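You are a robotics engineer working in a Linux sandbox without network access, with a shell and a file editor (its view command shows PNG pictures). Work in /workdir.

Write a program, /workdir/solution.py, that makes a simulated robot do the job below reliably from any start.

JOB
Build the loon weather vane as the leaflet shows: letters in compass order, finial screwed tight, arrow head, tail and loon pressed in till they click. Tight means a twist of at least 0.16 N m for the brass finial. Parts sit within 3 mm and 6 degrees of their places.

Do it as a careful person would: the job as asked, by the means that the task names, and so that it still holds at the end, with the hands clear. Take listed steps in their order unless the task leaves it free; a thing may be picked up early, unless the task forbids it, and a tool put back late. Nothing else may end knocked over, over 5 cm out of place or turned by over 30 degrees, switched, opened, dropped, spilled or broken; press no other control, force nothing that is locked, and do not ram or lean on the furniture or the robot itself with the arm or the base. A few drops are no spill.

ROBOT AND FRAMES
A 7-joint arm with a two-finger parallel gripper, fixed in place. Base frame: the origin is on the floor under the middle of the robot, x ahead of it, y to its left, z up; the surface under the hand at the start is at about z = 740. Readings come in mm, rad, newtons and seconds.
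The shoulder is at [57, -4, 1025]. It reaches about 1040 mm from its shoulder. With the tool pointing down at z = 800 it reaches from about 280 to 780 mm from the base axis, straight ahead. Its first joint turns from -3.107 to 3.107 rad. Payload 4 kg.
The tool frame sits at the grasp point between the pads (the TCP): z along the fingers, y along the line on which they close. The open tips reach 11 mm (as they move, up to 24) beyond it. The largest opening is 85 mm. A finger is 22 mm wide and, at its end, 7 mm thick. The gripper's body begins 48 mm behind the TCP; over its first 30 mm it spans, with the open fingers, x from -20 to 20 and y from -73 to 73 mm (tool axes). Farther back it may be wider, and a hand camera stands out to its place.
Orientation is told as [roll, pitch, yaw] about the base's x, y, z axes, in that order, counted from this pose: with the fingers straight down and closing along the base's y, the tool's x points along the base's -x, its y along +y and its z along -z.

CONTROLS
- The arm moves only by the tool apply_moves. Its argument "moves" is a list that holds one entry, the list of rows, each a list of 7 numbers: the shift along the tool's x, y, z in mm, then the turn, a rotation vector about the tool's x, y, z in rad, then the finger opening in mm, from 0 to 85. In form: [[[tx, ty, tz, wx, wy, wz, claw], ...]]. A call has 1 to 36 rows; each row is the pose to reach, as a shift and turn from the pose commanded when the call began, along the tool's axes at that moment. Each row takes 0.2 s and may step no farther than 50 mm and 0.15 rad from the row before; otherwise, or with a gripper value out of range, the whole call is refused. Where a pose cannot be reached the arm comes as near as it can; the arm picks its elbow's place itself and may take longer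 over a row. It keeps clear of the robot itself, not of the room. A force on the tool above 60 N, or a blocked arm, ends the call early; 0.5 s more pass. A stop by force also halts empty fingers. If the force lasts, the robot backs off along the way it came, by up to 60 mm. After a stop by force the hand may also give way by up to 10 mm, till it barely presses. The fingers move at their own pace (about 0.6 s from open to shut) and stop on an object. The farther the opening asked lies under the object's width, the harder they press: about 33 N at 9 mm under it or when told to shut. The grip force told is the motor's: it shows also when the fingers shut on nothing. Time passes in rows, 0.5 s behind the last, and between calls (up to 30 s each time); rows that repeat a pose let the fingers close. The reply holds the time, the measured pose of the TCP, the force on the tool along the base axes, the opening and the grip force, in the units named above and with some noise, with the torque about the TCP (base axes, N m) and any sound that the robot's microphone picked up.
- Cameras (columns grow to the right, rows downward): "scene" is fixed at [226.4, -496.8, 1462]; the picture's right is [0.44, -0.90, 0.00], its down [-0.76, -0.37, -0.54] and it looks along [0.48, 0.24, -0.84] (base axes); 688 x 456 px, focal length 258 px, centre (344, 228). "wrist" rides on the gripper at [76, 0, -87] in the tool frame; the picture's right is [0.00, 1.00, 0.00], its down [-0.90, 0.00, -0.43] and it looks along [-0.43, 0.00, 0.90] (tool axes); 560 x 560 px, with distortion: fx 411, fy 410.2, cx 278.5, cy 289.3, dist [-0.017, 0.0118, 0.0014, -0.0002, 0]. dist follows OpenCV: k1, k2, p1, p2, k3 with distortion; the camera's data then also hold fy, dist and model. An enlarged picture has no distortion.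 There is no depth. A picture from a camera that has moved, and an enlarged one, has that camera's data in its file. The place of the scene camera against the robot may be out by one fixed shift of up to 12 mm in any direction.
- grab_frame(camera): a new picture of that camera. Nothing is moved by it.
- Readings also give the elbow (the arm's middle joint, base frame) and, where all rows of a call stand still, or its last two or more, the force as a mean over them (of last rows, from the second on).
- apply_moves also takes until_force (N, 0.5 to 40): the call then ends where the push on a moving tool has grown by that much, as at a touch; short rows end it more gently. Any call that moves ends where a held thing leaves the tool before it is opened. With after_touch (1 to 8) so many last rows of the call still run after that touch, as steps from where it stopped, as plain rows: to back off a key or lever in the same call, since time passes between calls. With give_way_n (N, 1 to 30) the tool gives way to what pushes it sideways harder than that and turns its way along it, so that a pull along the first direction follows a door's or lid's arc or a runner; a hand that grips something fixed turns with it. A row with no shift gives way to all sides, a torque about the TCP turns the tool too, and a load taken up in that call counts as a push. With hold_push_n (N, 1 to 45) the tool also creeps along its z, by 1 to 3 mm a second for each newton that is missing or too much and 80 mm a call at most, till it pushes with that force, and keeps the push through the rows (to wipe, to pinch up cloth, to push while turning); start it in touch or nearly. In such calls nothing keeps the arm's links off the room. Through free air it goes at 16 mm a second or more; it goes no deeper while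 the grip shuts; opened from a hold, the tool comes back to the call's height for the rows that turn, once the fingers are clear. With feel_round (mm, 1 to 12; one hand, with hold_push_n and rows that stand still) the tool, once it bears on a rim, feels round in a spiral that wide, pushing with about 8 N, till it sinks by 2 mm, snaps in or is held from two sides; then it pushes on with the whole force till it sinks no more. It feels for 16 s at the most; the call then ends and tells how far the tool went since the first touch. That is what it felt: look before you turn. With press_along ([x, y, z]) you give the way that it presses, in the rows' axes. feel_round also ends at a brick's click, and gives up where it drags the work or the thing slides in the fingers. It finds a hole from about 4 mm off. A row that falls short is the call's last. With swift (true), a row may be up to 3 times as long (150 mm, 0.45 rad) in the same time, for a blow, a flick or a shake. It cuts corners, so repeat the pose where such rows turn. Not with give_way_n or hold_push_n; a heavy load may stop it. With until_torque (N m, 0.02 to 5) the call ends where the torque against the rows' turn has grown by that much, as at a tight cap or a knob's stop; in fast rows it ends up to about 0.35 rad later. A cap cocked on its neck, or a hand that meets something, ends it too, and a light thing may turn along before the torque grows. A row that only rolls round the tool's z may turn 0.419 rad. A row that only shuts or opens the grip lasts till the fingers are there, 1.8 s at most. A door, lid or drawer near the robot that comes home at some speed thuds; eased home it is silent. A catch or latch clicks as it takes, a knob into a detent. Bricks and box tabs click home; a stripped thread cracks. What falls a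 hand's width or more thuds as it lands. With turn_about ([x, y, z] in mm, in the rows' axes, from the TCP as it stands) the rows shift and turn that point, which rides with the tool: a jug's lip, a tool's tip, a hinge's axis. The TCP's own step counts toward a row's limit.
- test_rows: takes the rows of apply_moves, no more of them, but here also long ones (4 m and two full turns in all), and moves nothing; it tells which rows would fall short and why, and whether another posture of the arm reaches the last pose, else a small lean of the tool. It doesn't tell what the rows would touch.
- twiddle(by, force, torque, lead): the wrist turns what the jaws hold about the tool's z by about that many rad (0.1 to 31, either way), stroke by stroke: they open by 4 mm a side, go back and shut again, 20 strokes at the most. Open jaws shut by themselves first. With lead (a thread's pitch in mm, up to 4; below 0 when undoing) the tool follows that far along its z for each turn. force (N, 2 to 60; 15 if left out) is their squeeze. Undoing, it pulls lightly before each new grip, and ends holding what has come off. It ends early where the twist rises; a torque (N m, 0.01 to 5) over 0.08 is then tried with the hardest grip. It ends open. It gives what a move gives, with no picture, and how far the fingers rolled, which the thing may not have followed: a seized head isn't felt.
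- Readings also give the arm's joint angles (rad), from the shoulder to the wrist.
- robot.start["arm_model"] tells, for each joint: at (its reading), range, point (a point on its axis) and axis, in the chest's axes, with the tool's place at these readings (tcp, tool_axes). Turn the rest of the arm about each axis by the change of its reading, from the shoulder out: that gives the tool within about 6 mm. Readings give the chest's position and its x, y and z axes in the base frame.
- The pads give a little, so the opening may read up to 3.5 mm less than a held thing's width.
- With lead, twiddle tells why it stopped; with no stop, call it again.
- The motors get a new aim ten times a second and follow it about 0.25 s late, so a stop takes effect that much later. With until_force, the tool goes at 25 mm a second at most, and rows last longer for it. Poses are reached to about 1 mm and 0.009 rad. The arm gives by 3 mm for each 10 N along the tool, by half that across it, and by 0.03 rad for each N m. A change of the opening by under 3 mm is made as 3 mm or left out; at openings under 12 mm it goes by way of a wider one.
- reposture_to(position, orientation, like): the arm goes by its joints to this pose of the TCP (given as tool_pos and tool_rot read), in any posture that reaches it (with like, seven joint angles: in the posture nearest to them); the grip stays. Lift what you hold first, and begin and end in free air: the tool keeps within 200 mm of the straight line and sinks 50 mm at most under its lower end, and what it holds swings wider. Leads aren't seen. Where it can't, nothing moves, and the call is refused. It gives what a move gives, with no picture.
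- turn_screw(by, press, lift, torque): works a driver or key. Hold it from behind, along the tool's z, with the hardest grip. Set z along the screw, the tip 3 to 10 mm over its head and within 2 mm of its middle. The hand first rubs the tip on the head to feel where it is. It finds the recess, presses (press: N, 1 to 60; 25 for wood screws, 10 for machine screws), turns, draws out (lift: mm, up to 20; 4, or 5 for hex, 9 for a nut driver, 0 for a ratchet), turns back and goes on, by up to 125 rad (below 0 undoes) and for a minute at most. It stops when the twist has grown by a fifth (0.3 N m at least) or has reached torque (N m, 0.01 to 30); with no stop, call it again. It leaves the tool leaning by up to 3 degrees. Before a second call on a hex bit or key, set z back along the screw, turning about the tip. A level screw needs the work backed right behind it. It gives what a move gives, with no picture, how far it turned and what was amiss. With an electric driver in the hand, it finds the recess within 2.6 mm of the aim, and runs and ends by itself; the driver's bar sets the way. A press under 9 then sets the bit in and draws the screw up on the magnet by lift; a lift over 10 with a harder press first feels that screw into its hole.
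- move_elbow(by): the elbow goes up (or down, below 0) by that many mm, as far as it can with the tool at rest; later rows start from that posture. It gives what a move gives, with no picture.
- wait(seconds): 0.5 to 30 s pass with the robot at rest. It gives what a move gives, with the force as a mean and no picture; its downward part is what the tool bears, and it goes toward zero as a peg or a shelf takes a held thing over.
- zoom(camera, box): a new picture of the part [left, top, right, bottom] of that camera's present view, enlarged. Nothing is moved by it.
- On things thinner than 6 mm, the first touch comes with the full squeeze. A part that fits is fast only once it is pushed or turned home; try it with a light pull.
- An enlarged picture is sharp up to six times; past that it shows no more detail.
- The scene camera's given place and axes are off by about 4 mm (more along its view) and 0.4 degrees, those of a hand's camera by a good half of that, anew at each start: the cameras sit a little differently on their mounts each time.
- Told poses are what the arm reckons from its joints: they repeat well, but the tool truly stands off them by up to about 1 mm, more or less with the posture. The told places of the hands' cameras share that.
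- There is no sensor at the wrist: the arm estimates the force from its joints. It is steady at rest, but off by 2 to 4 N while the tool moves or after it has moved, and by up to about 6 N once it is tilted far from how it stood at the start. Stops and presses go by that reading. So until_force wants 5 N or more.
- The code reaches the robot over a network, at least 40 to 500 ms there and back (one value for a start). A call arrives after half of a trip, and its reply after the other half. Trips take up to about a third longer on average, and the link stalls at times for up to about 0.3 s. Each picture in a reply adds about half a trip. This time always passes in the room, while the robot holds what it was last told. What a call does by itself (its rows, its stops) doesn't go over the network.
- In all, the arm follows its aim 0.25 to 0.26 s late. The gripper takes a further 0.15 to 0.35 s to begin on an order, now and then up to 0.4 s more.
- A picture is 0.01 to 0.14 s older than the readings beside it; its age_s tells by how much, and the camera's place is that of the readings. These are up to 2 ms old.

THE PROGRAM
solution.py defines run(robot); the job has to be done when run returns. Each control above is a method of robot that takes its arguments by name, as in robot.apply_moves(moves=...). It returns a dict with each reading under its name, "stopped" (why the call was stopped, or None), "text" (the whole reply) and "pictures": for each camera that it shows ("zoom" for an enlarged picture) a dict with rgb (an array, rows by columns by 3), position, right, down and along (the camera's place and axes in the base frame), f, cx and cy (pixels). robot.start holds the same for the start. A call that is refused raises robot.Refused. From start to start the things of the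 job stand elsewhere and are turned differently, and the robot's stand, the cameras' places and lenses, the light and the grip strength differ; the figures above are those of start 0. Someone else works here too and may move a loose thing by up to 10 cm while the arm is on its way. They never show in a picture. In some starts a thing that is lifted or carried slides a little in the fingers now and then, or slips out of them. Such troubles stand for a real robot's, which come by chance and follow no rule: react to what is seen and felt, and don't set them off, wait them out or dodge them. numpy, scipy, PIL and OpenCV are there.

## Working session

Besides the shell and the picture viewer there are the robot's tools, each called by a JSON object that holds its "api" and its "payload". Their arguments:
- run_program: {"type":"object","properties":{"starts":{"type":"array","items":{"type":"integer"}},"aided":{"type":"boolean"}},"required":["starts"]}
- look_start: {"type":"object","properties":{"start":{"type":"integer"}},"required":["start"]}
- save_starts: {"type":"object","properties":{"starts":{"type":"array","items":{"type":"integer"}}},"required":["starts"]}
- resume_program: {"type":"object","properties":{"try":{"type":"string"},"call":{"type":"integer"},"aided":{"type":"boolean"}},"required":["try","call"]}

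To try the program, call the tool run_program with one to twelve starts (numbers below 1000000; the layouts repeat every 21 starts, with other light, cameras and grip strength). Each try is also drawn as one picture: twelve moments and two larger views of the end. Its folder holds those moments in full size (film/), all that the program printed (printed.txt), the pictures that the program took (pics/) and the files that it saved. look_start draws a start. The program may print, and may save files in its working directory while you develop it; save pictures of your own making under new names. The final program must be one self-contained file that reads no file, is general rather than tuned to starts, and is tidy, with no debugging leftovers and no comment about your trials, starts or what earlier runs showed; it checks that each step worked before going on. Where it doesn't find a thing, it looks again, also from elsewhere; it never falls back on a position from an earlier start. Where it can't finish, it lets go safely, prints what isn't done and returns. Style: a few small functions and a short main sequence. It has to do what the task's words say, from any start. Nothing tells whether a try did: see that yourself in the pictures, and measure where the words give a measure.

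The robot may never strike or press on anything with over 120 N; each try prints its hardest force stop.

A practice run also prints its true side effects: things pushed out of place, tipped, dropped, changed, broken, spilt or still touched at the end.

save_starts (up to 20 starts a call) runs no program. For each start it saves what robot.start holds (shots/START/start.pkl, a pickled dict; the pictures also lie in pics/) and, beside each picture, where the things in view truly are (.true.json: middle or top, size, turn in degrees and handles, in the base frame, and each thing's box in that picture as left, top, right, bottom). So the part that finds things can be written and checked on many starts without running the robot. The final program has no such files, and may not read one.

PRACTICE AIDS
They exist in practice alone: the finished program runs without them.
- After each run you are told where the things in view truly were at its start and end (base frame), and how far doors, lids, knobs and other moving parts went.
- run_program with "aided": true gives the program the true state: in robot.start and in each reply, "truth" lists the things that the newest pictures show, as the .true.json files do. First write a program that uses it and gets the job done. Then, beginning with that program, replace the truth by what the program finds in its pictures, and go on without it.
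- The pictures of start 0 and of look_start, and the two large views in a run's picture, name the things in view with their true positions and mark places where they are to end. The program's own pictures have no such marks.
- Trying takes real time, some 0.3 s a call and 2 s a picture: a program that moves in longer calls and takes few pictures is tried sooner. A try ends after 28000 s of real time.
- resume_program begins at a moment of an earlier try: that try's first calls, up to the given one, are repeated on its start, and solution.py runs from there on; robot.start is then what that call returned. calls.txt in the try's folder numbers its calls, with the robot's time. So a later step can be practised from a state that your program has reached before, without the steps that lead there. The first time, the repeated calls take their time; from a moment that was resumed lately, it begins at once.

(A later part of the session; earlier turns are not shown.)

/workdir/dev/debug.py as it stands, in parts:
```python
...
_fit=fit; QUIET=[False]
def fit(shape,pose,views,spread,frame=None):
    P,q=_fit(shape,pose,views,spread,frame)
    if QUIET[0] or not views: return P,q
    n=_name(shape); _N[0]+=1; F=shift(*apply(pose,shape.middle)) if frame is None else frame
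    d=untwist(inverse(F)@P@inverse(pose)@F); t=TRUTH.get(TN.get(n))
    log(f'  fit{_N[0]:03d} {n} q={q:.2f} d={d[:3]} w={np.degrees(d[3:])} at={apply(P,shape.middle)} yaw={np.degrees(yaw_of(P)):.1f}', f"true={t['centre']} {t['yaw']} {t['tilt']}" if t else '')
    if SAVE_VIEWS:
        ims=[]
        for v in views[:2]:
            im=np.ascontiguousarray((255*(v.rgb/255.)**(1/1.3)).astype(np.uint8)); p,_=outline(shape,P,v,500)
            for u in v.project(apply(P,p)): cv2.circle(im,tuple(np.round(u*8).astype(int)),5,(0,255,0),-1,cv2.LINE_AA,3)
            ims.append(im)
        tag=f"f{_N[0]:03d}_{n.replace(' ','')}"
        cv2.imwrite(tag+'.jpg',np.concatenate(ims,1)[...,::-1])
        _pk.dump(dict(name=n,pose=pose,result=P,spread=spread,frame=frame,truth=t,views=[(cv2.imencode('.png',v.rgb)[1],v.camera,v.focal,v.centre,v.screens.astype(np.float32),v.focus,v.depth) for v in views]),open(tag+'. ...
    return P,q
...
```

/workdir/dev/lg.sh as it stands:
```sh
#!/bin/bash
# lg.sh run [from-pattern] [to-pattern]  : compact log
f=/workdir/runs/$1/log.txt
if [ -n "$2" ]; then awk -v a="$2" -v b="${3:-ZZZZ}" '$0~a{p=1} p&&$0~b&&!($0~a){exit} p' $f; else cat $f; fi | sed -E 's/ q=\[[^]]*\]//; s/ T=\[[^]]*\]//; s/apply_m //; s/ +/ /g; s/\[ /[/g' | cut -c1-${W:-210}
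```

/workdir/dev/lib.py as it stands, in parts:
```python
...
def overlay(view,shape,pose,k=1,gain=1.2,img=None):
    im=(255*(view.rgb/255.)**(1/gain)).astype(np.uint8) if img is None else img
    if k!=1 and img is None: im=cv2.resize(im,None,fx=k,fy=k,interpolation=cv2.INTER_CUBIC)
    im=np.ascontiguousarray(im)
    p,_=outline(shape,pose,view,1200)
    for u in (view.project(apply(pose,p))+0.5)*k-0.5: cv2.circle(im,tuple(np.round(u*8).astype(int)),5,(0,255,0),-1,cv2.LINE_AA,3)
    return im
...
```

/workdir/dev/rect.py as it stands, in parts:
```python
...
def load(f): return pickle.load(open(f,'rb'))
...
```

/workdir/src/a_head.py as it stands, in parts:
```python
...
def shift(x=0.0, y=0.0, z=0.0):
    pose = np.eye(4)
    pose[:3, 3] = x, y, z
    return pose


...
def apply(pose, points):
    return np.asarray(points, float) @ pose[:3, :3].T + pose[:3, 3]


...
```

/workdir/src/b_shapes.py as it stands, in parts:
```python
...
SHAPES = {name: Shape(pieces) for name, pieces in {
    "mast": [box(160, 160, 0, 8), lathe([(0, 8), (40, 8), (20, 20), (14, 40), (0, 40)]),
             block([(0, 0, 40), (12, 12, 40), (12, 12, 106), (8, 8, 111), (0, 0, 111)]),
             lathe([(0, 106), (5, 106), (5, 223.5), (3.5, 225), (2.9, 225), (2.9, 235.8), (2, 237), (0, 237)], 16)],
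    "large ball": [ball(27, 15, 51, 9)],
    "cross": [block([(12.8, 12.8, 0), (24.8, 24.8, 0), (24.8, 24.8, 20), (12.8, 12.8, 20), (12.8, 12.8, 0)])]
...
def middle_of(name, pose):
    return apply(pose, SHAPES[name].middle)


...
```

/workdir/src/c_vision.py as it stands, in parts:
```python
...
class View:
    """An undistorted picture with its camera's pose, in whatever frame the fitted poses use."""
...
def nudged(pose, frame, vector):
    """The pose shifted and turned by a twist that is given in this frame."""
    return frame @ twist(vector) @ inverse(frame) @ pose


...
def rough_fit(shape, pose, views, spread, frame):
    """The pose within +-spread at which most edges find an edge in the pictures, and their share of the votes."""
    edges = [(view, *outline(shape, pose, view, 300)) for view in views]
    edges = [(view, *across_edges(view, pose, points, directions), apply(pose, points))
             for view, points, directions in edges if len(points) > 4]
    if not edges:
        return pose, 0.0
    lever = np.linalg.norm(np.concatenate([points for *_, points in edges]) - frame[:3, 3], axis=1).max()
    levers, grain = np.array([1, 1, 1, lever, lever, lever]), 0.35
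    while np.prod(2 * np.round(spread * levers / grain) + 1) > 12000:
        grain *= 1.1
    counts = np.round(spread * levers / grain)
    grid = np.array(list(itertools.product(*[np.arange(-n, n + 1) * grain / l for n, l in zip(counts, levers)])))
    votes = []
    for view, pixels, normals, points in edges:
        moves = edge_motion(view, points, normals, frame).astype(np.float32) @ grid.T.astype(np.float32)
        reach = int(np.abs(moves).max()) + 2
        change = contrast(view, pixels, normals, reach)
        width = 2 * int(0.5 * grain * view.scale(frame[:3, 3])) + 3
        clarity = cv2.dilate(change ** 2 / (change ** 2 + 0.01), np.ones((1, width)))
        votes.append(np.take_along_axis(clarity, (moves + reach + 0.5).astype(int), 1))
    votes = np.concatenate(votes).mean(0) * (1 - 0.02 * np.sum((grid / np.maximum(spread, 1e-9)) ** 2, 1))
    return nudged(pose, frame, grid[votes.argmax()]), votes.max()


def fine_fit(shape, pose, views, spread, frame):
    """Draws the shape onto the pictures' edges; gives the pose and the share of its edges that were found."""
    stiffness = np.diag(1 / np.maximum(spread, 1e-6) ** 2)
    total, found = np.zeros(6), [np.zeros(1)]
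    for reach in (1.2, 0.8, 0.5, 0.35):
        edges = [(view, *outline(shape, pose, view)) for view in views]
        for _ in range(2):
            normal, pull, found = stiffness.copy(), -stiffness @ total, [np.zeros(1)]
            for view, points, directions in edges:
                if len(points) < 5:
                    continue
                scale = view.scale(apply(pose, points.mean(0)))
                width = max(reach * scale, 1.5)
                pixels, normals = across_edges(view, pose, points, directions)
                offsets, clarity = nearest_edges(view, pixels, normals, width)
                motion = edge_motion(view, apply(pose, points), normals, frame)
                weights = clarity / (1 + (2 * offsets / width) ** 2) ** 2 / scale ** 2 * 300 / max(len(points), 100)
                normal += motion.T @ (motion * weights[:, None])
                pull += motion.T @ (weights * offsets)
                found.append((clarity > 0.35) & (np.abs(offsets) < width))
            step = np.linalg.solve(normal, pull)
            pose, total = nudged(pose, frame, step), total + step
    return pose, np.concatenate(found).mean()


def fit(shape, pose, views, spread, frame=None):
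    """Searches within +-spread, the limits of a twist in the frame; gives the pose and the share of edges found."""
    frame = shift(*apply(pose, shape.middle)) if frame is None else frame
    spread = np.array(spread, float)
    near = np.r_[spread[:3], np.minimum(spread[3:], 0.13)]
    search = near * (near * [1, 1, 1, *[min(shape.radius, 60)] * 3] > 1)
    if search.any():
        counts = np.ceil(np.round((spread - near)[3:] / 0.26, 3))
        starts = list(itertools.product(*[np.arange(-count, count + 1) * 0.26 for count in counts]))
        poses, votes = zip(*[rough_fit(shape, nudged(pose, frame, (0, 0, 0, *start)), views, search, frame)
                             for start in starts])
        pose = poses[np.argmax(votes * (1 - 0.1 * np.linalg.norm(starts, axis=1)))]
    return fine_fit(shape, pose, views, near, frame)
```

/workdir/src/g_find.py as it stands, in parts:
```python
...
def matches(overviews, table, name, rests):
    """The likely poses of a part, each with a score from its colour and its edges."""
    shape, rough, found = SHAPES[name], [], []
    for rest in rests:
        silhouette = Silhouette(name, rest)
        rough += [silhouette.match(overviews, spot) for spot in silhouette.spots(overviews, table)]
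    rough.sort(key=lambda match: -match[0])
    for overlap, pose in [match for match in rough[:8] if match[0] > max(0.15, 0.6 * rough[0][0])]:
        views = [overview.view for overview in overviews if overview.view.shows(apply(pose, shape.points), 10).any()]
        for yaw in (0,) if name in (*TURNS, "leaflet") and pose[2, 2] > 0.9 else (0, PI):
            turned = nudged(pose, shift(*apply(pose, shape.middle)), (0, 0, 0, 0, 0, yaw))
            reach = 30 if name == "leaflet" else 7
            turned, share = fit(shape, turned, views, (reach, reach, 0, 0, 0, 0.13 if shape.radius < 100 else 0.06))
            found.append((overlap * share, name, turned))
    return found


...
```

```bash
cd /workdir; W=190 dev/lg.sh 017_start2 "===== small" "===== ring" | grep -E "fit|PICK|==|until"; sed -n '/===== ring/,$p' runs/017_start2/log.txt | sed -E 's/apply_m //; s/ +/ /g; s/\[ /[/g' | cut -c1-260
```

```text
===== small ball
PICK small ball cost=1.94 at=[-4.42 0. 28.25] w=37 lean=22
 fit036 small ball q=0.97 d=[-0.82 0.1 0. ] w=[0. 0. 0.] at=[278.84 18.7 757.5 ] yaw=119.8 true=[279.0, 19.0, 758.0] 119.0 0
 fit037 small ball q=0.98 d=[0.37 -0.15 -0. ] w=[0. -0. 0.] at=[279.2 18.55 757.5 ] yaw=119.8 true=[279.0, 19.0, 758.0] 119.0 0
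#226 t=352 n=7 {'until_force': 10} p=[280.6 14.6 768.6] F=[-1.8 1. -0.2] g=51.3/0.1 
 fit038 small ball q=0.98 d=[0.35 0. -0.43] w=[-0.02 0.05 0.17] at=[278.48 18.8 792.92] yaw=120.0 true=[278.0, 19.0, 792.0] 119.0 0
 fit039 mast q=0.92 d=[0.35 0.51 -0.24] w=[0. 0. -0.] at=[492.13 304.85 858.85] yaw=8.1 true=[492.0, 305.0, 858.0] 98.0 0
 fit040 small ball q=0.98 d=[0.16 0.02 -0.17] w=[-0.11 0.09 0.12] at=[492.86 303.8 1010.22] yaw=142.8 true=[492.0, 304.0, 1010.0] 142.0 0
#242 t=375 n=27 {'until_force': 8} p=[495.8 302.9 879.6] F=[-2.1 -0.8 4.7] g=35.7/27.2 
 fit041 small ball q=0.99 d=[-0.09 -0.01 0.04] w=[-0.02 -0.05 0.01] at=[492.36 305.43 868.96] yaw=143.5 true=[492.0, 306.0, 869.0] 143.0 0
 fit042 small ball q=0.90 d=[0.35 0.28 0.37] w=[-0.07 -0. -0. ] at=[492.47 305.13 869.23] yaw=143.1 true=[492.0, 306.0, 869.0] 143.0 0
===== sleeve
PICK sleeve cost=1.07 at=[-2.28 0. 34.56] w=20 lean=15
 fit043 sleeve q=0.97 d=[-0.75 0.32 0. ] w=[0. 0. 0.] at=[335.14 -12.73 760.5 ] yaw=119.6 true=[335.0, -12.0, 761.0] -80.0 0
 fit044 sleeve q=0.96 d=[-0.2 0.2 0. ] w=[0. 0. 0.] at=[334.93 -12.53 760.5 ] yaw=119.6 true=[335.0, -12.0, 761.0] -80.0 0
#252 t=392 n=8 {'until_force': 10} p=[335.8 -14.7 774.6] F=[-1.2 0.4 0.1] g=33.4/0.2 
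 fit045 sleeve q=0.98 d=[-0.46 0.07 -0.17] w=[0.01 0. 0. ] at=[335.15 -12.85 794.95] yaw=119.6 true=[335.0, -12.0, 795.0] -81.0 0
 fit046 mast q=0.91 d=[-0.08 -0.14 1.03] w=[0. -0. 0.] at=[492.05 304.71 859.88] yaw=8.1 true=[492.0, 305.0, 858.0] 98.0 0
 fit047 sleeve q=0.97 d=[0.14 0. -0.2 ] w=[0.01 -0.05 0. ] at=[494.58 305.49 1010.87] yaw=38.8 true=[494.0, 306.0, 1010.0] -162.0 0
#264 t=412 n=20 {'until_force': 8} p=[490.6 303.5 921.2] F=[-2.1 -1.7 5.2] g=18.6/26.3 
 fit048 sleeve q=0.95 d=[-0.07 -0.04 -0.01] w=[-0. 0.18 -0. ] at=[492.34 304.78 907.16] yaw=38.4 true=[492.0, 305.0, 907.0] -162.0 0
 fit049 sleeve q=0.98 d=[0.11 0.1 -0.52] w=[-0. -0.03 -0. ] at=[492.16 304.81 907.37] yaw=38.1 true=[492.0, 305.0, 907.0] -162.0 0
===== shaft
PICK shaft cost=0.49 at=[29. -0. 26.47] w=8 lean=0
 fit050 shaft q=0.96 d=[-0.32 0.62 0. ] w=[0. -0. -0.07] at=[590.12 5.25 754. ] yaw=68.2 true=[590.0, 5.0, 754.0] 68.0 0
 fit051 shaft q=0.95 d=[0.25 0.22 0. ] w=[0. -0. 0.] at=[590.37 5.47 754. ] yaw=68.2 true=[590.0, 5.0, 754.0] 68.0 0
#274 t=428 n=7 {'until_force': 10} p=[600.3 32.3 766.1] F=[-1.6 -1. 0.4] g=22.0/0.1 
 fit052 shaft q=0.85 d=[-0.1 0. 0.34] w=[-0. -0.22 -0.02] at=[589.82 5.58 787.85] yaw=68.1 true=[591.0, 6.0, 789.0] 68.0 0
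 fit053 mast q=0.90 d=[-0.6 0.09 -0.91] w=[-0. -0. 0.] at=[491.45 304.8 858.98] yaw=8.1 true=[492.0, 305.0, 858.0] 98.0 0
 fit054 shaft q=0.89 d=[-0. 0.03 -0.07] w=[-0. -0.03 0.01] at=[492.24 306.96 1007.85] yaw=-171.2 true=[493.0, 307.0, 1008.0] -171.0 0
#291 t=451 n=12 {'until_force': 8} p=[462.4 300.2 953.4] F=[-3.1 -1.2 4.4] g=8.0/26.9 
 fit055 shaft q=0.87 d=[0.06 0.01 -0.08] w=[-0.01 0.09 0.01] at=[491.46 304.62 940.79] yaw=-171.3 true=[491.0, 305.0, 941.0] -171.0 1
 fit056 shaft q=0.97 d=[-0.19 -0.05 -0.68] w=[-0.11 0.07 -0.07] at=[491.26 304.75 940.8 ] yaw=-171.3 true=[491.0, 305.0, 941.0] -171.0 0
===== ring
PICK ring cost=1.56 at=[-5.21 0. 26.6 ] w=22 lean=15 q=[0.53 0.66 2.11 0.33 0.59 -2.67]
#296 t=457 n=2 p=[462.1 300.1 991. ] F=[-2.1 -1.7 0. ] T=[0.36 -0.26 0.06] g=36.5/0.0 q=[0.62 0.49 -0.03 1.39 0.02 1.24 -0.51] 
#297 t=462 n=21 p=[364.9 129.6 839.1] F=[-1.6 0. 0.1] T=[0.34 -0.17 0.1 ] g=36.5/0.1 q=[0.84 0.52 0.39 2.02 -0.01 0.82 -2.31] 
 fit057 ring q=0.70 d=[0.05 0.24 -0. ] w=[-0. 0. 0.] at=[358.46 106.76 744.5 ] yaw=-105.6 true=[358.0, 107.0, 744.0] -171.0 0
#299 t=464 n=1 p=[362.3 120.2 800.2] F=[-2.2 -0.5 -0.6] T=[0.07 -0.1 0.17] g=36.5/0.0 q=[0.82 0.6 0.38 2.08 -0.04 0.68 -2.3 ] 
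 fit058 ring q=0.75 d=[0.09 0.1 -0. ] w=[-0. 0. 0.] at=[358.54 106.86 744.5 ] yaw=-105.6 true=[358.0, 107.0, 744.0] -171.0 0
#301 t=466 n=7 {'until_force': 10} p=[359.3 112.2 767.1] F=[-3.2 -1.3 0.6] T=[0.5 -0.42 0.31] g=36.5/0.1 q=[0.79 0.67 0.36 2.12 -0.06 0.56 -2.27] 
#302 t=467 n=1 p=[359.6 111.9 766.7] F=[-1.6 -1.4 1.9] T=[0.6 -0.29 0.27] g=36.5/0.0 q=[0.79 0.67 0.36 2.12 -0.06 0.55 -2.27] 
#303 t=468 n=2 p=[360.3 112.2 766.7] F=[-1.9 -1.2 1. ] T=[0.51 -0.32 0.28] g=20.5/26.8 q=[0.79 0.67 0.36 2.12 -0.06 0.55 -2.27] 
#304 t=470 n=3 p=[360.5 112.1 802.2] F=[-1.6 -0.9 -0.4] T=[0.36 -0.07 -0.06] g=20.5/26.8 q=[0.82 0.58 0.4 2.11 -0.03 0.66 -2.28] 
 fit059 ring q=0.84 d=[0.28 -0.01 -0.05] w=[-0. 0.37 -0. ] at=[359.11 106.33 780.14] yaw=-105.5 true=[359.0, 106.0, 780.0] -172.0 0
#306 t=476 n=27 p=[487.4 300.7 1018.5] F=[-0.9 -0.6 1.2] T=[0.1 -0.08 0.11] g=20.5/26.4 q=[0.56 0.36 -0.05 1.53 -0. 1. 0.06] 
#307 t=478 n=2 p=[455.6 301.2 1018.5] F=[-2.2 -0.7 0.8] T=[0.2 -0.19 -0.1 ] g=20.5/26.8 q=[0.6 0.3 -0.06 1.62 0.01 0.97 0.01] 
#309 t=479 n=2 p=[480. 269.3 1018.1] F=[-1.9 -1.5 1.6] T=[0.34 -0.17 0.22] g=20.5/26.7 q=[0.51 0.31 -0.05 1.61 -0.02 0.97 0.12] 
#311 t=480 n=2 p=[487.6 301. 1018.2] F=[-1.7 -0.3 0.5] T=[0.18 -0.09 0.22] g=20.5/26.7 q=[0.56 0.36 -0.05 1.53 0. 1. 0.06] 
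 fit060 mast q=0.90 d=[0.25 -0.22 0.7 ] w=[-0. -0. -0.] at=[491.7 304.58 859.67] yaw=8.1 true=[492.0, 305.0, 858.0] 98.0 0
 fit061 ring q=0.94 d=[0.03 0.01 0.02] w=[-0. -0.21 -0. ] at=[492.06 304.59 996.07] yaw=38.2 true=[492.0, 305.0, 996.0] -28.0 1
#313 t=482 n=1 p=[486.3 300.8 1009.8] F=[-2.2 -0.9 0.4] T=[0.3 -0.21 0.08] g=20.5/26.9 q=[0.56 0.36 -0.05 1.56 0.01 0.96 0.05] 
#314 t=483 n=1 p=[487.8 300.5 1008.6] F=[-2.6 -0.9 1.4] T=[0.31 -0.25 0.03] g=20.5/26.3 q=[0.56 0.37 -0.05 1.56 0.01 0.96 0.05] 
#315 t=484 n=1 p=[487.5 300.8 1008.9] F=[-1.9 -0.8 1.1] T=[0.36 -0.18 0.05] g=20.5/26.8 q=[0.55 0.37 -0.06 1.56 -0.01 0.96 0.06] 
#316 t=486 n=10 {'until_force': 8} p=[487. 301.7 982.2] F=[-2.3 -1.3 5.1] T=[0.08 0.05 0.07] g=20.5/26.9 q=[0.56 0.39 -0.05 1.62 0.01 0.88 0.05] 
 fit062 ring q=0.95 d=[-0.08 -0.01 0.07] w=[0. 0.12 0. ] at=[491.62 305.36 960.04] yaw=38.2 true=[491.0, 306.0, 960.0] -28.0 0
#318 t=488 n=2 p=[486.6 301.5 979.5] F=[-2. -0.9 2.3] T=[0.18 0.11 0.08] g=29.6/0.0 q=[0.57 0.39 -0.05 1.62 0.02 0.88 0.04] 
#319 t=490 n=3 p=[478.9 295.4 1018.5] F=[-0.9 0.7 -1.3] T=[-0.01 -0.31 0.04] g=29.6/0.0 q=[0.56 0.34 -0.06 1.57 0.02 0.98 0.04] 
 fit063 ring q=0.88 d=[0.39 0.53 0.59] w=[-0. -0.05 -0. ] at=[492.09 305.11 961.27] yaw=38.1 true=[491.0, 306.0, 960.0] -28.0 0
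===== finial
PICK finial cost=1.51 at=[-12.51 0. 28.34] w=27 lean=60 q=[1.09 1.09 1.13 -0.01 1.46 -0.01]
#321 t=491 n=2 p=[478.6 295.5 1018.4] F=[-1.3 1. -0.8] T=[-0.01 -0.36 0.03] g=40.7/0.1 q=[0.57 0.34 -0.06 1.57 0.02 0.98 0.04] 
#322 t=494 n=18 p=[346. 434. 1052.6] F=[-2. -0.8 -0.5] T=[0.38 -0.17 0.03] g=40.7/0.1 q=[0.98 0.84 -0.02 0.6 0. 2.05 0. ] {'out of reach, approached as far as the arm can': 'row 10 (row 10: joint 6 at its end (1 is at the shoulder); short by 27.0 mm and 0.105 
#323 t=495 move_el n=0 {'by': 200} p=[346. 434. 1052.7] F=[-2.5 -0.4 -0.5] T=[0.35 -0.23 0.07] g=40.7/0.0 q=[0.98 0.84 -0.02 0.61 0. 2.04 0. ] {'out of reach, approached as far as the arm can': 'row 1'}
#324 t=497 repostu n=0 p=[292.3 448.1 830.4] F=[-0.6 -1.9 0.8] T=[0.4 -0.1 -0.01] g=40.7/0.1 q=[1.07 1.09 -0.04 0.88 0.02 1.7 -0.03] 
 fit064 finial q=0.79 d=[-1.26 -1.57 -0. ] w=[0. -0. -0.82] at=[270.72 408.74 753.8 ] yaw=68.8 true=[271.0, 411.0, 754.0] 60.0 91
#326 t=498 n=1 p=[282.4 429.1 797.4] F=[-1.9 -0.5 1. ] T=[0.4 -0.13 0.27] g=40.7/0.2 q=[1.08 1.07 -0.01 1.04 0. 1.56 -0.02] 
 fit065 finial q=0.82 d=[-0.04 -0.1 -0. ] w=[-0. 0. -0.5] at=[270.67 408.64 753.8 ] yaw=-117.2 true=[271.0, 411.0, 754.0] 60.0 91
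#328 t=500 n=1 p=[282.2 428.8 795.7] F=[-2.7 0. 0.9] T=[0.42 -0.17 0.33] g=40.7/0.0 q=[1.07 1.07 -0.01 1.04 -0. 1.56 -0.03] 
#329 t=502 n=7 {'until_force': 10} p=[273.4 412.9 766.5] F=[-2.5 -0.4 0.2] T=[0.19 -0.26 0.08] g=40.3/0.0 q=[1.07 1.08 -0.02 1.14 0. 1.45 -0.03] 
#330 t=503 n=2 p=[273.6 412.9 766.9] F=[-1.8 -1.2 0.9] T=[0.31 -0.35 0.03] g=27.7/27.2 q=[1.07 1.08 -0.02 1.14 -0. 1.45 -0.03] 
#331 t=504 n=3 p=[273.1 413.6 802.2] F=[-2.3 0. -0.7] T=[0.17 -0.17 0.1 ] g=27.7/26.8 q=[1.07 1.02 -0.02 1.13 -0. 1.51 -0.04] 
 fit066 finial q=0.95 d=[-0.36 0.01 0.62] w=[-0. -2.02 -0. ] at=[270.16 408.52 788.71] yaw=-122.7 true=[271.0, 411.0, 789.0] 76.0 91
#333 t=507 n=35 p=[273.1 413.8 1031.4] F=[-2.3 0.3 1.2] T=[0.27 -0.23 0.07] g=27.7/27.0 q=[1.09 0.81 0.03 0.8 -0.03 2.05 -0.02] {'out of reach, approached as far as the arm can': 'row 8 (row 8: joint 6 at its end (1 is at the shoulder); short by 26.0 mm and 0.
#334 t=508 move_el n=0 {'by': 200} p=[273.2 413.9 1031. ] F=[-1.8 0.1 1.8] T=[0.34 -0.16 0.04] g=27.7/26.9 q=[1.09 0.81 0.03 0.8 -0.03 2.05 -0.02] {'out of reach, approached as far as the arm can': 'row 1'}
#335 t=516 repostu n=0 p=[491.8 246.4 888.2] F=[1.1 -1.9 -0.7] T=[0.17 0.22 -0.04] g=27.7/26.7 q=[0.03 0.79 -0.04 1.59 -0.84 1.22 2.25] the arm was blocked (hand on something outside); the commanded pose is now the measured one {'heard': 'thud', 'stops so far'
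 fit067 finial q=0.93 d=[-0.08 -0.01 0.11] w=[-0. -0.03 -0. ] at=[487.67 257.83 879.73] yaw=107.6 true=[484.0, 266.0, 885.0] -72.0 12
#337 t=520 n=12 p=[610.2 84.1 774.6] F=[-0.1 0.9 -2.1] T=[0.18 0.04 0.04] g=27.7/27.3 q=[-0.36 1.22 -0.06 1.27 -0.96 1.34 2.49] {'stops so far': 1}
#338 t=520 n=1 p=[611.9 79.5 775.1] F=[-1.7 1.7 0. ] T=[-0.2 -0.16 -0.28] g=27.7/27.4 q=[-0.37 1.22 -0.06 1.28 -0.96 1.33 2.5 ] {'stops so far': 1}
#339 t=521 n=1 p=[612.8 76.3 773.9] F=[-1.1 0.6 -0.6] T=[0.01 -0.06 -0.25] g=27.7/26.8 q=[-0.37 1.22 -0.06 1.27 -0.96 1.34 2.5 ] {'stops so far': 1}
#340 t=522 n=1 p=[612.7 76.6 774.9] F=[-1.6 -0.1 -0.6] T=[0.01 -0.02 -0.31] g=27.7/26.5 q=[-0.38 1.23 -0.06 1.26 -0.96 1.35 2.49] {'stops so far': 1}
#341 t=524 n=4 {'until_force': 6} p=[612.5 76.8 765.9] F=[-1.2 1. -0.1] T=[-0.11 0.05 0.05] g=27.7/26.7 q=[-0.38 1.24 -0.06 1.26 -0.96 1.33 2.51] {'stops so far': 1}
 fit068 finial q=0.88 d=[-0.2 0.01 0.16] w=[-0. 0.08 -0. ] at=[612.51 90.58 760.11] yaw=90.0 true=[613.0, 90.0, 763.0] -90.0 2
#343 t=526 n=2 p=[612.5 76.8 765.9] F=[-1.2 1. 0.5] T=[-0.1 0.05 0.05] g=36.5/0.0 q=[-0.38 1.24 -0.06 1.26 -0.96 1.33 2.51] {'stops so far': 1}
#344 t=527 n=3 p=[612.2 40.8 784.8] F=[-0.7 0.8 -0.6] T=[-0.08 0.02 -0.16] g=36.5/0.0 q=[-0.41 1.22 -0.03 1.22 -0.94 1.42 2.49] {'stops so far': 1}
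PICK finial cost=0.57 at=[0. 0. 27.51] w=27 lean=0 q=[0.16 0.89 1.42 0. 0.83 1.41]
#345 t=529 n=2 p=[612.4 41.2 784.3] F=[-0.8 0.3 -0.2] T=[-0.15 0.01 -0.14] g=41.4/0.1 q=[-0.41 1.22 -0.03 1.22 -0.94 1.42 2.49] {'stops so far': 1}
#346 t=532 n=15 p=[612.2 90.1 842.1] F=[-0.6 -0.3 0.4] T=[0.02 -0.04 0.1 ] g=41.0/0.1 q=[0.38 0.8 0.4 1.38 -0.33 1.03 1.65] {'stops so far': 1}
 fit069 finial q=0.76 d=[0.65 0.25 0. ] w=[0. -0. -0.] at=[613.15 90.25 763. ] yaw=90.0 true=[613.0, 91.0, 763.0] -90.0 0
#348 t=534 n=1 p=[613.2 90.2 802.9] F=[-1.8 -0.7 0.5] T=[0.22 -0.23 0.05] g=41.0/0.1 q=[0.37 0.86 0.39 1.4 -0.36 0.95 1.68] {'stops so far': 1}
 fit070 finial q=0.67 d=[-0.24 -0.09 -0. ] w=[-0. 0. 0.] at=[612.91 90.16 763. ] yaw=90.0 true=[613.0, 91.0, 763.0] -90.0 0
#350 t=536 n=8 {'until_force': 10} p=[613. 90.2 767.2] F=[-1.7 -0.2 1.6] T=[0.21 -0.16 0.05] g=41.0/0.1 q=[0.36 0.91 0.36 1.42 -0.38 0.88 1.69] {'stops so far': 1}
#351 t=538 n=2 p=[613.1 90.2 767.4] F=[-1.5 0. 1.8] T=[0.21 -0.16 0.05] g=27.7/26.9 q=[0.36 0.91 0.36 1.42 -0.38 0.88 1.69] {'stops so far': 1}
#352 t=539 n=3 p=[612.9 90.6 803.2] F=[-1.9 -0.5 -1.5] T=[0.1 -0.2 0.05] g=27.7/27.1 q=[0.37 0.86 0.38 1.41 -0.35 0.95 1.67] {'stops so far': 1}
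 fit071 finial q=0.92 d=[-1.52 0.01 2.3 ] w=[-0. -0.64 -0. ] at=[612.9 89.12 796.5 ] yaw=90.0 true=[613.0, 91.0, 799.0] -90.0 0
#354 t=544 n=18 p=[492.4 304.4 1011.7] F=[-1.9 -0.6 0.4] T=[0.29 -0.12 0. ] g=27.7/26.7 q=[0.96 0.58 0.63 1.25 -0.34 1.4 0.31] {'stops so far': 1}
#355 t=545 n=2 p=[460. 305.6 1031.6] F=[-0.3 -0.6 -0.5] T=[0.22 0.09 0.23] g=27.7/26.5 q=[1.04 0.52 0.66 1.31 -0.31 1.41 0.27] {'stops so far': 1}
#357 t=547 n=3 p=[518.3 272.9 1012.4] F=[-1. -0.6 -0.4] T=[0.24 -0.06 0.05] g=27.7/26.8 q=[0.88 0.6 0.64 1.23 -0.35 1.41 0.39] {'stops so far': 1}
#359 t=548 n=2 p=[492.2 303.2 1011.3] F=[-2.3 -1.2 -0.8] T=[0.41 -0.26 -0.08] g=27.7/26.8 q=[0.97 0.59 0.66 1.25 -0.35 1.4 0.32] {'stops so far': 1}
 fit072 mast q=0.21 d=[-0.02 -6.33 -0.08] w=[0. -0. -0.] at=[491.68 298.25 859.59] yaw=8.1 true=[522.0, 267.0, 858.0] 126.0 0
```

```bash
cd /workdir/runs/017_start2; python - <<'EOF'
import cv2,numpy as np
r=lambda f:cv2.imread(f)
a=[np.concatenate([r('f011_cross.jpg'),r('f001_cross.jpg')],1),np.concatenate([r('f025_cross.jpg'),r('f003_cross.jpg')],1),np.concatenate([r('f064_finial.jpg'),r('f066_finial.jpg'),r('f071_finial.jpg')],1)]
cv2.imwrite('/workdir/v/a.png',np.concatenate(a))
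EOF
```

```text
(no output)
```

View /workdir/v/a.png

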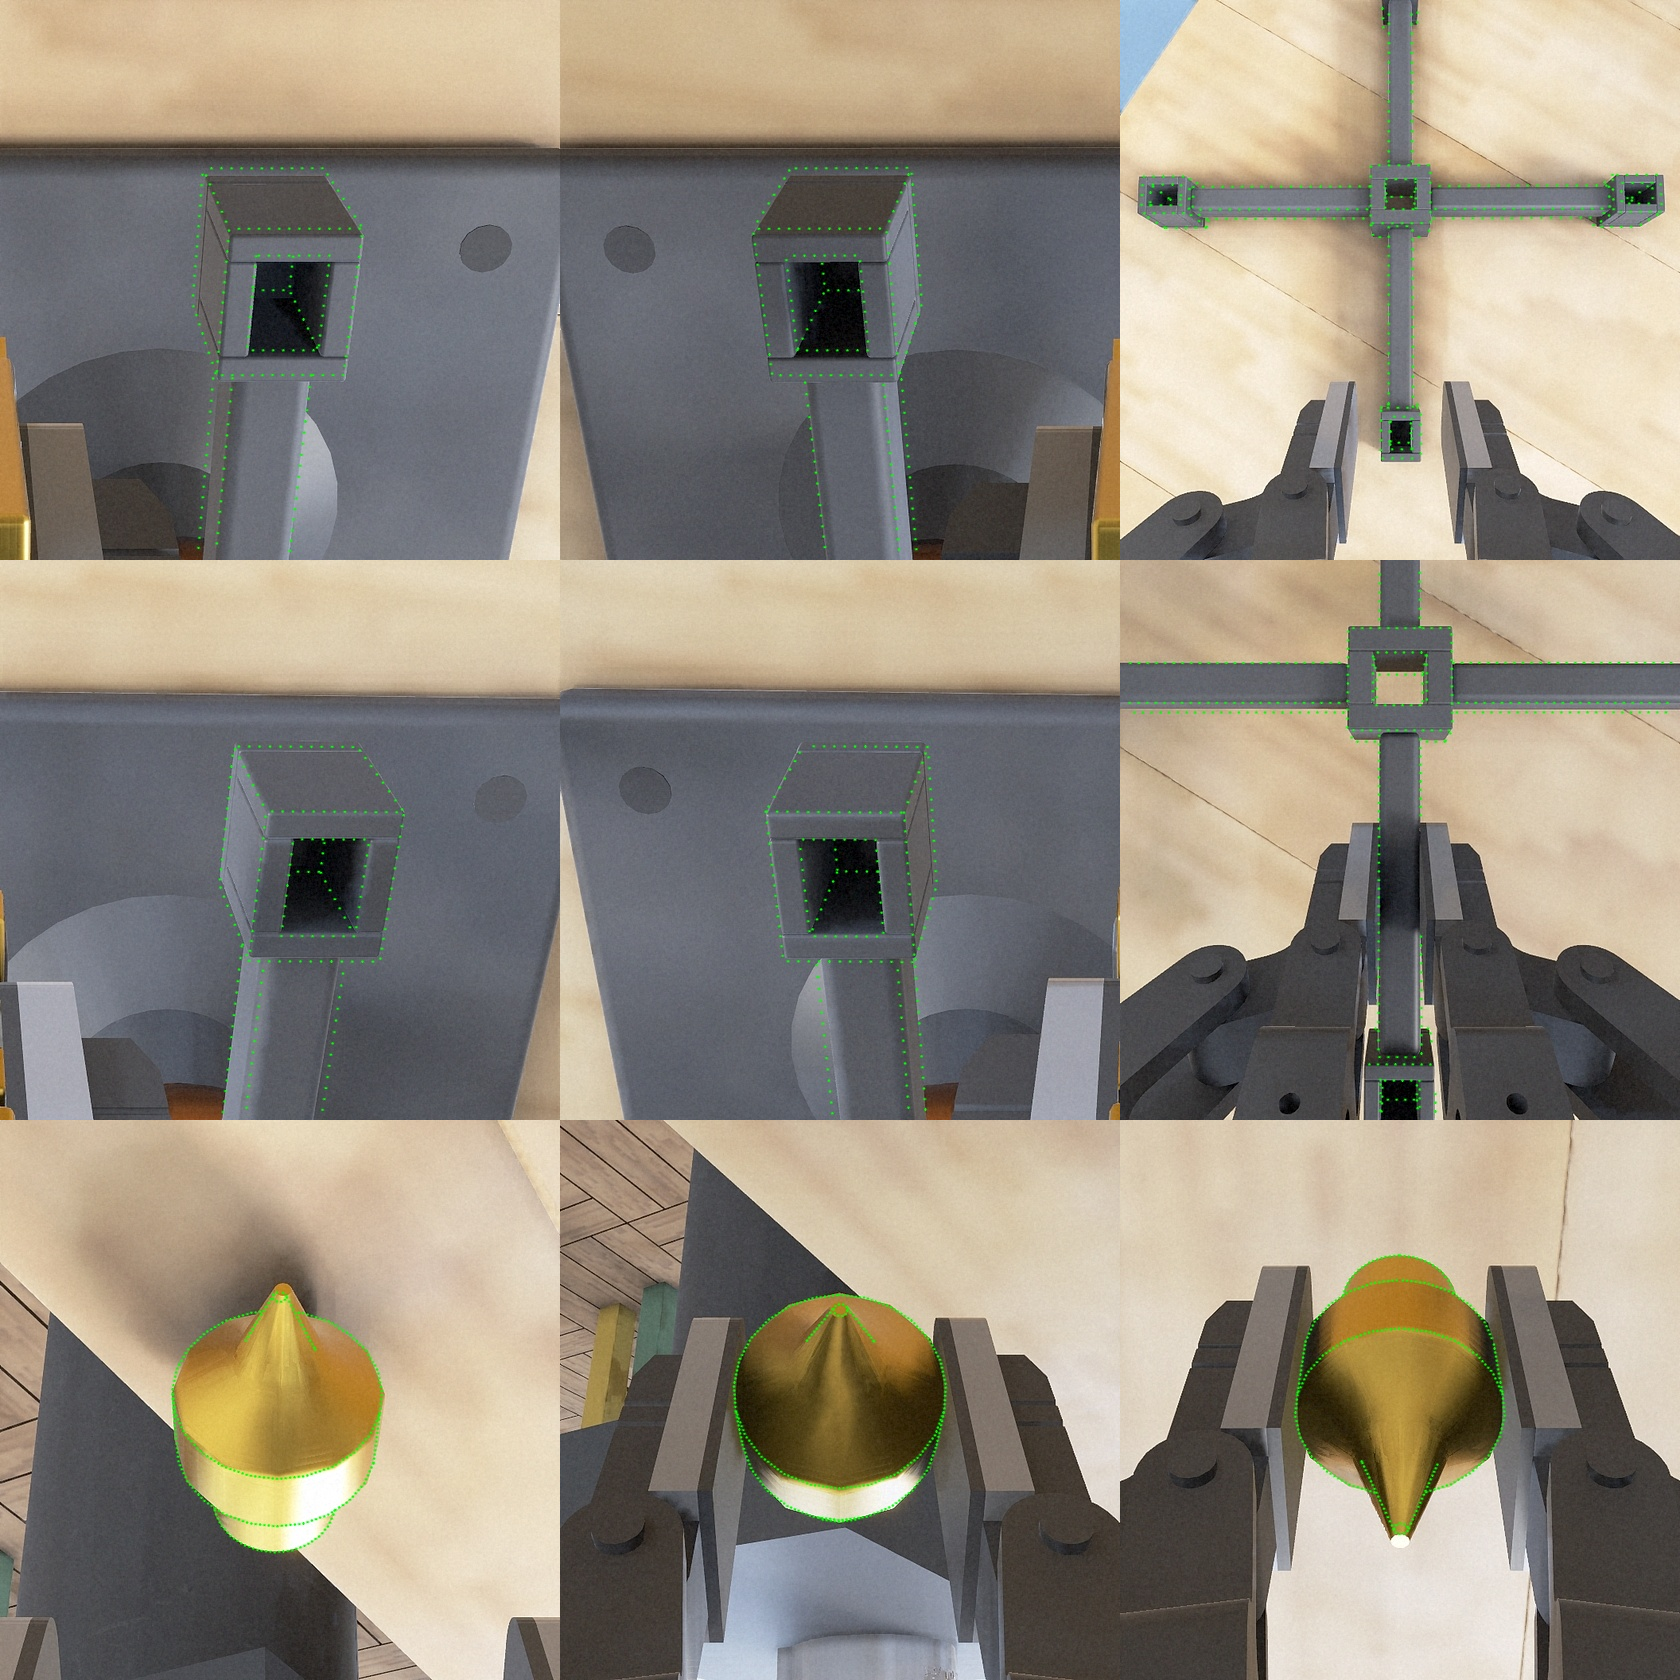

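```bash
cd /workdir; python - <<'EOF'
p='/workdir/src/c_vision.py'; s=open(p).read()
s=s.replace('''    """The pose within +-spread at which most edges find an edge in the pictures, and their share of the votes."""''','''    """The few poses within +-spread at which most edges find an edge in the pictures, each with its votes."""''')
s=s.replace("""    if not edges:
        return pose, 0.0
""","""    if not edges:
        return [(0.0, pose)]
""")
s=s.replace("""    return nudged(pose, frame, grid[votes.argmax()]), votes.max()
""","""    peaks = []
    while len(peaks) < 5 and votes.max() > 0:
        best = grid[votes.argmax()]
        peaks.append((votes.max(), nudged(pose, frame, best)))
        votes[np.abs((grid - best) * levers).max(1) < max(1.5 * grain, 1.0)] = 0
    return peaks or [(0.0, pose)]
""")
s=s.replace('''gives the pose and the share of its edges that were found."""
    stiffness''','''gives the pose and how well its edges are borne out, 0 to 1."""
    stiffness''')
s=s.replace("found.append((clarity > 0.35) & (np.abs(offsets) < width))","found.append(np.minimum(clarity / 0.6, 1) * np.exp(-(offsets / width) ** 2))")
a=s.index("def fit(")
s=s[:a]+'''def fit(shape, pose, views, spread, frame=None, tries=5):
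    """Searches within +-spread, the limits of a twist in the frame; gives the best pose and its fine score."""
    frame = shift(*apply(pose, shape.middle)) if frame is None else frame
    spread = np.array(spread, float)
    near = np.r_[spread[:3], np.minimum(spread[3:], 0.13)]
    search = near * (near * [1, 1, 1, *[min(shape.radius, 60)] * 3] > 1)
    counts = np.ceil(np.round((spread - near)[3:] / 0.26, 3))
    peaks = [(votes * (1 - 0.1 * np.linalg.norm(start)), peak)
             for start in itertools.product(*[np.arange(-count, count + 1) * 0.26 for count in counts])
             for votes, peak in rough_fit(shape, nudged(pose, frame, (0, 0, 0, *start)), views, search, frame)]
    peaks.sort(key=lambda peak: -peak[0])
    fits = [fine_fit(shape, peak, views, near, frame) for votes, peak in peaks[:tries] if votes >= 0.8 * peaks[0][0]]
    return max(fits, key=lambda result: result[1])
'''
open(p,'w').write(s)
p='/workdir/src/g_find.py'; s=open(p).read()
s=s.replace("0.13 if shape.radius < 100 else 0.06))","0.13 if shape.radius < 100 else 0.06), tries=1)")
open(p,'w').write(s)
p='/workdir/dev/debug.py'; s=open(p).read()
s=s.replace("def fit(shape,pose,views,spread,frame=None):\n    P,q=_fit(shape,pose,views,spread,frame)","def fit(shape,pose,views,spread,frame=None,tries=5):\n    P,q=_fit(shape,pose,views,spread,frame,tries)")
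open(p,'w').write(s)
EOF
cat > dev/fl.py <<'EOF'
from lib import *
def load_fit(f):
    d=pickle.load(open(f,'rb')); V=[]
    for t in d['views']:
        v=View(cv2.imdecode(t[0],1),t[1],t[2],t[3]); v.screens=t[4].astype(float)
        if len(t)>5: v.focus,v.depth=t[5],t[6]
        V.append(v)
    d['V']=V; d['f']=f; d['tag']=f.split('/')[-2][:3]+'/'+f.split('/')[-1][:-4]; return d
def fits_of(name,runs='*'):
    return [load_fit(f) for f in sorted(glob.glob(f"/workdir/runs/{runs}/f[0-9]*_{name.replace(' ','')}.pkl")) if f.split('/')[-2]>='016']
EOF
cat > dev/t4.py <<'EOF'
from fl import *
import sys
for n in sys.argv[2:]:
  for d in fits_of(n,sys.argv[1]):
    t0=time.time(); P,q=fit(SHAPES[n],d['pose'],d['V'],d['spread'],d['frame']); t=d['truth']
    print(d['tag'],f'{q:.2f}',(middle_of(n,P)-t['centre']).round(1),'was',(middle_of(n,d['result'])-t['centre']).round(1),f'{time.time()-t0:.1f}s')
EOF
cd dev; python t4.py '01[67]*' cross finial
```

```text
016/f051_cross 0.77 [ 0.1 -0.2  0. ] was [ 0.1 -0.2  0. ] 0.2s
016/f052_cross 0.75 [-0.1 -0.2  0. ] was [-0.1 -0.2  0. ] 0.1s
016/f053_cross 0.68 [ 0.  -0.5  0.2] was [-0.2 -0.6  1.3] 0.3s
017/f001_cross 0.70 [2.5 1.7 0. ] was [2.5 1.7 0. ] 0.2s
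017/f002_cross 0.70 [2.8 2.5 0. ] was [2.8 2.5 0. ] 0.2s
017/f003_cross 0.75 [ 0.9  0.2 -2.1] was [ 0.4 -0.1 -1.2] 0.3s
017/f005_cross 0.69 [ 0.5 -0.3 -1.3] was [ 0.5 -0.3 -1.3] 0.8s
017/f006_cross 0.71 [ 0.1 -0.4 -2.2] was [ 0.2 -0.6 -2. ] 0.5s
017/f007_cross 0.72 [-0.  -0.5 -0.6] was [-0.  -0.5 -0.6] 0.3s
017/f011_cross 0.71 [-0.3 -1.2 -0. ] was [ 0.  -0.2 -2.3] 0.2s
017/f018_cross 0.61 [ 0.3 -0.5  2.5] was [ 1.3 -1.4 -0.5] 0.2s
017/f025_cross 0.62 [0.9 0.4 4.5] was [0.9 0.4 4.5] 0.3s
017/f032_cross 0.70 [-0.7  0.6 -2.8] was [-0.7  0.6 -2.8] 0.2s
016/f036_finial 0.81 [ 1.  -0.7 -0.2] was [ 1.  -0.7 -0.2] 0.2s
016/f037_finial 0.46 [-0.8 -3.9 -0.2] was [-0.8 -3.9 -0.2] 0.2s
017/f064_finial 0.67 [-0.2 -2.3 -0.2] was [-0.3 -2.3 -0.2] 0.2s
017/f065_finial 0.70 [-0.3 -2.4 -0.2] was [-0.3 -2.4 -0.2] 0.2s
017/f066_finial 0.81 [-0.8 -2.4 -0.3] was [-0.8 -2.5 -0.3] 0.4s
017/f067_finial 0.79 [ 3.8 -8.4 -5. ] was [ 3.7 -8.2 -5.3] 0.4s
017/f068_finial 0.79 [-0.5  0.4 -2.9] was [-0.5  0.6 -2.9] 0.3s
017/f069_finial 0.62 [ 0.2 -0.7  0. ] was [ 0.2 -0.7  0. ] 0.0s
017/f070_finial 0.56 [-0.1 -0.8  0. ] was [-0.1 -0.8  0. ] 0.1s
017/f071_finial 0.78 [-0.1 -1.9 -2.5] was [-0.1 -1.9 -2.5] 0.3s
```

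```bash
cd /workdir/dev; cat > t5.py <<'EOF'
from fl import *
d=load_fit('/workdir/runs/017_start2/f001_cross.pkl'); S=SHAPES['cross']; P0=d['pose']; F=shift(*apply(P0,S.middle)); sp=np.array(d['spread'],float)
print(middle_of('cross',P0))
for v,p in rough_fit(S,P0,d['V'],sp,F):
    P,q=fine_fit(S,p,d['V'],sp,F); print(round(v,3),middle_of('cross',p),middle_of('cross',P),round(q,3))
P,q=fine_fit(S,P0,d['V'],sp,F); print(middle_of('cross',P),q)
v=d['V'][0]
a=overlay(v,S,P0,3)[400:1100,0:900]; b=overlay(v,S,d['result'],3)[400:1100,0:900]
cv2.imwrite('/workdir/v/a.png',np.concatenate([a,b],1)[...,::-1])
EOF
python t5.py; grep -E "^#9[12] " ../runs/01[67]_start2/log.txt
```

```text
[604.301 656.718 750.   ]
0.849 [606.298 657.716 750.   ] [606.482 657.67  750.   ] 0.702
0.798 [605.3   657.716 750.   ] [605.006 658.003 750.   ] 0.425
0.781 [607.297 657.716 750.   ] [607.389 657.821 750.   ] 0.445
0.774 [608.295 657.716 750.   ] [607.934 658.56  750.   ] 0.587
0.769 [607.297 658.715 750.   ] [607.225 658.731 750.   ] 0.469
[604.998 656.754 750.   ] 0.5916468870612297
../runs/016_start2/log.txt:#91 t=156 apply_m n=33  p=[523.9 606.7 833.8] F=[-3.2 -1.6  2. ] T=[ 0.03 -0.26  0.17] g=24.3/0.0 q=[ 1.22  1.01  0.47  1.13 -0.27  0.59 -0.3 ]   
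../runs/017_start2/log.txt:#91 t=150 apply_m n=2  p=[507.4 267.4 833.1] F=[-1.2  1.8 -0.3] T=[ 0.01  0.07 -0.21] g=24.3/0.0 q=[-0.04  0.98 -0.2   1.48 -0.76  1.17  2.36]   
../runs/017_start2/log.txt:#92 t=157 apply_m n=33  p=[524.7 607.9 834.8] F=[-2.1  1.2  2.7] T=[-0.2   0.03 -0.22] g=24.3/0.2 q=[ 1.22  1.01  0.47  1.12 -0.29  0.59 -0.29]   
```

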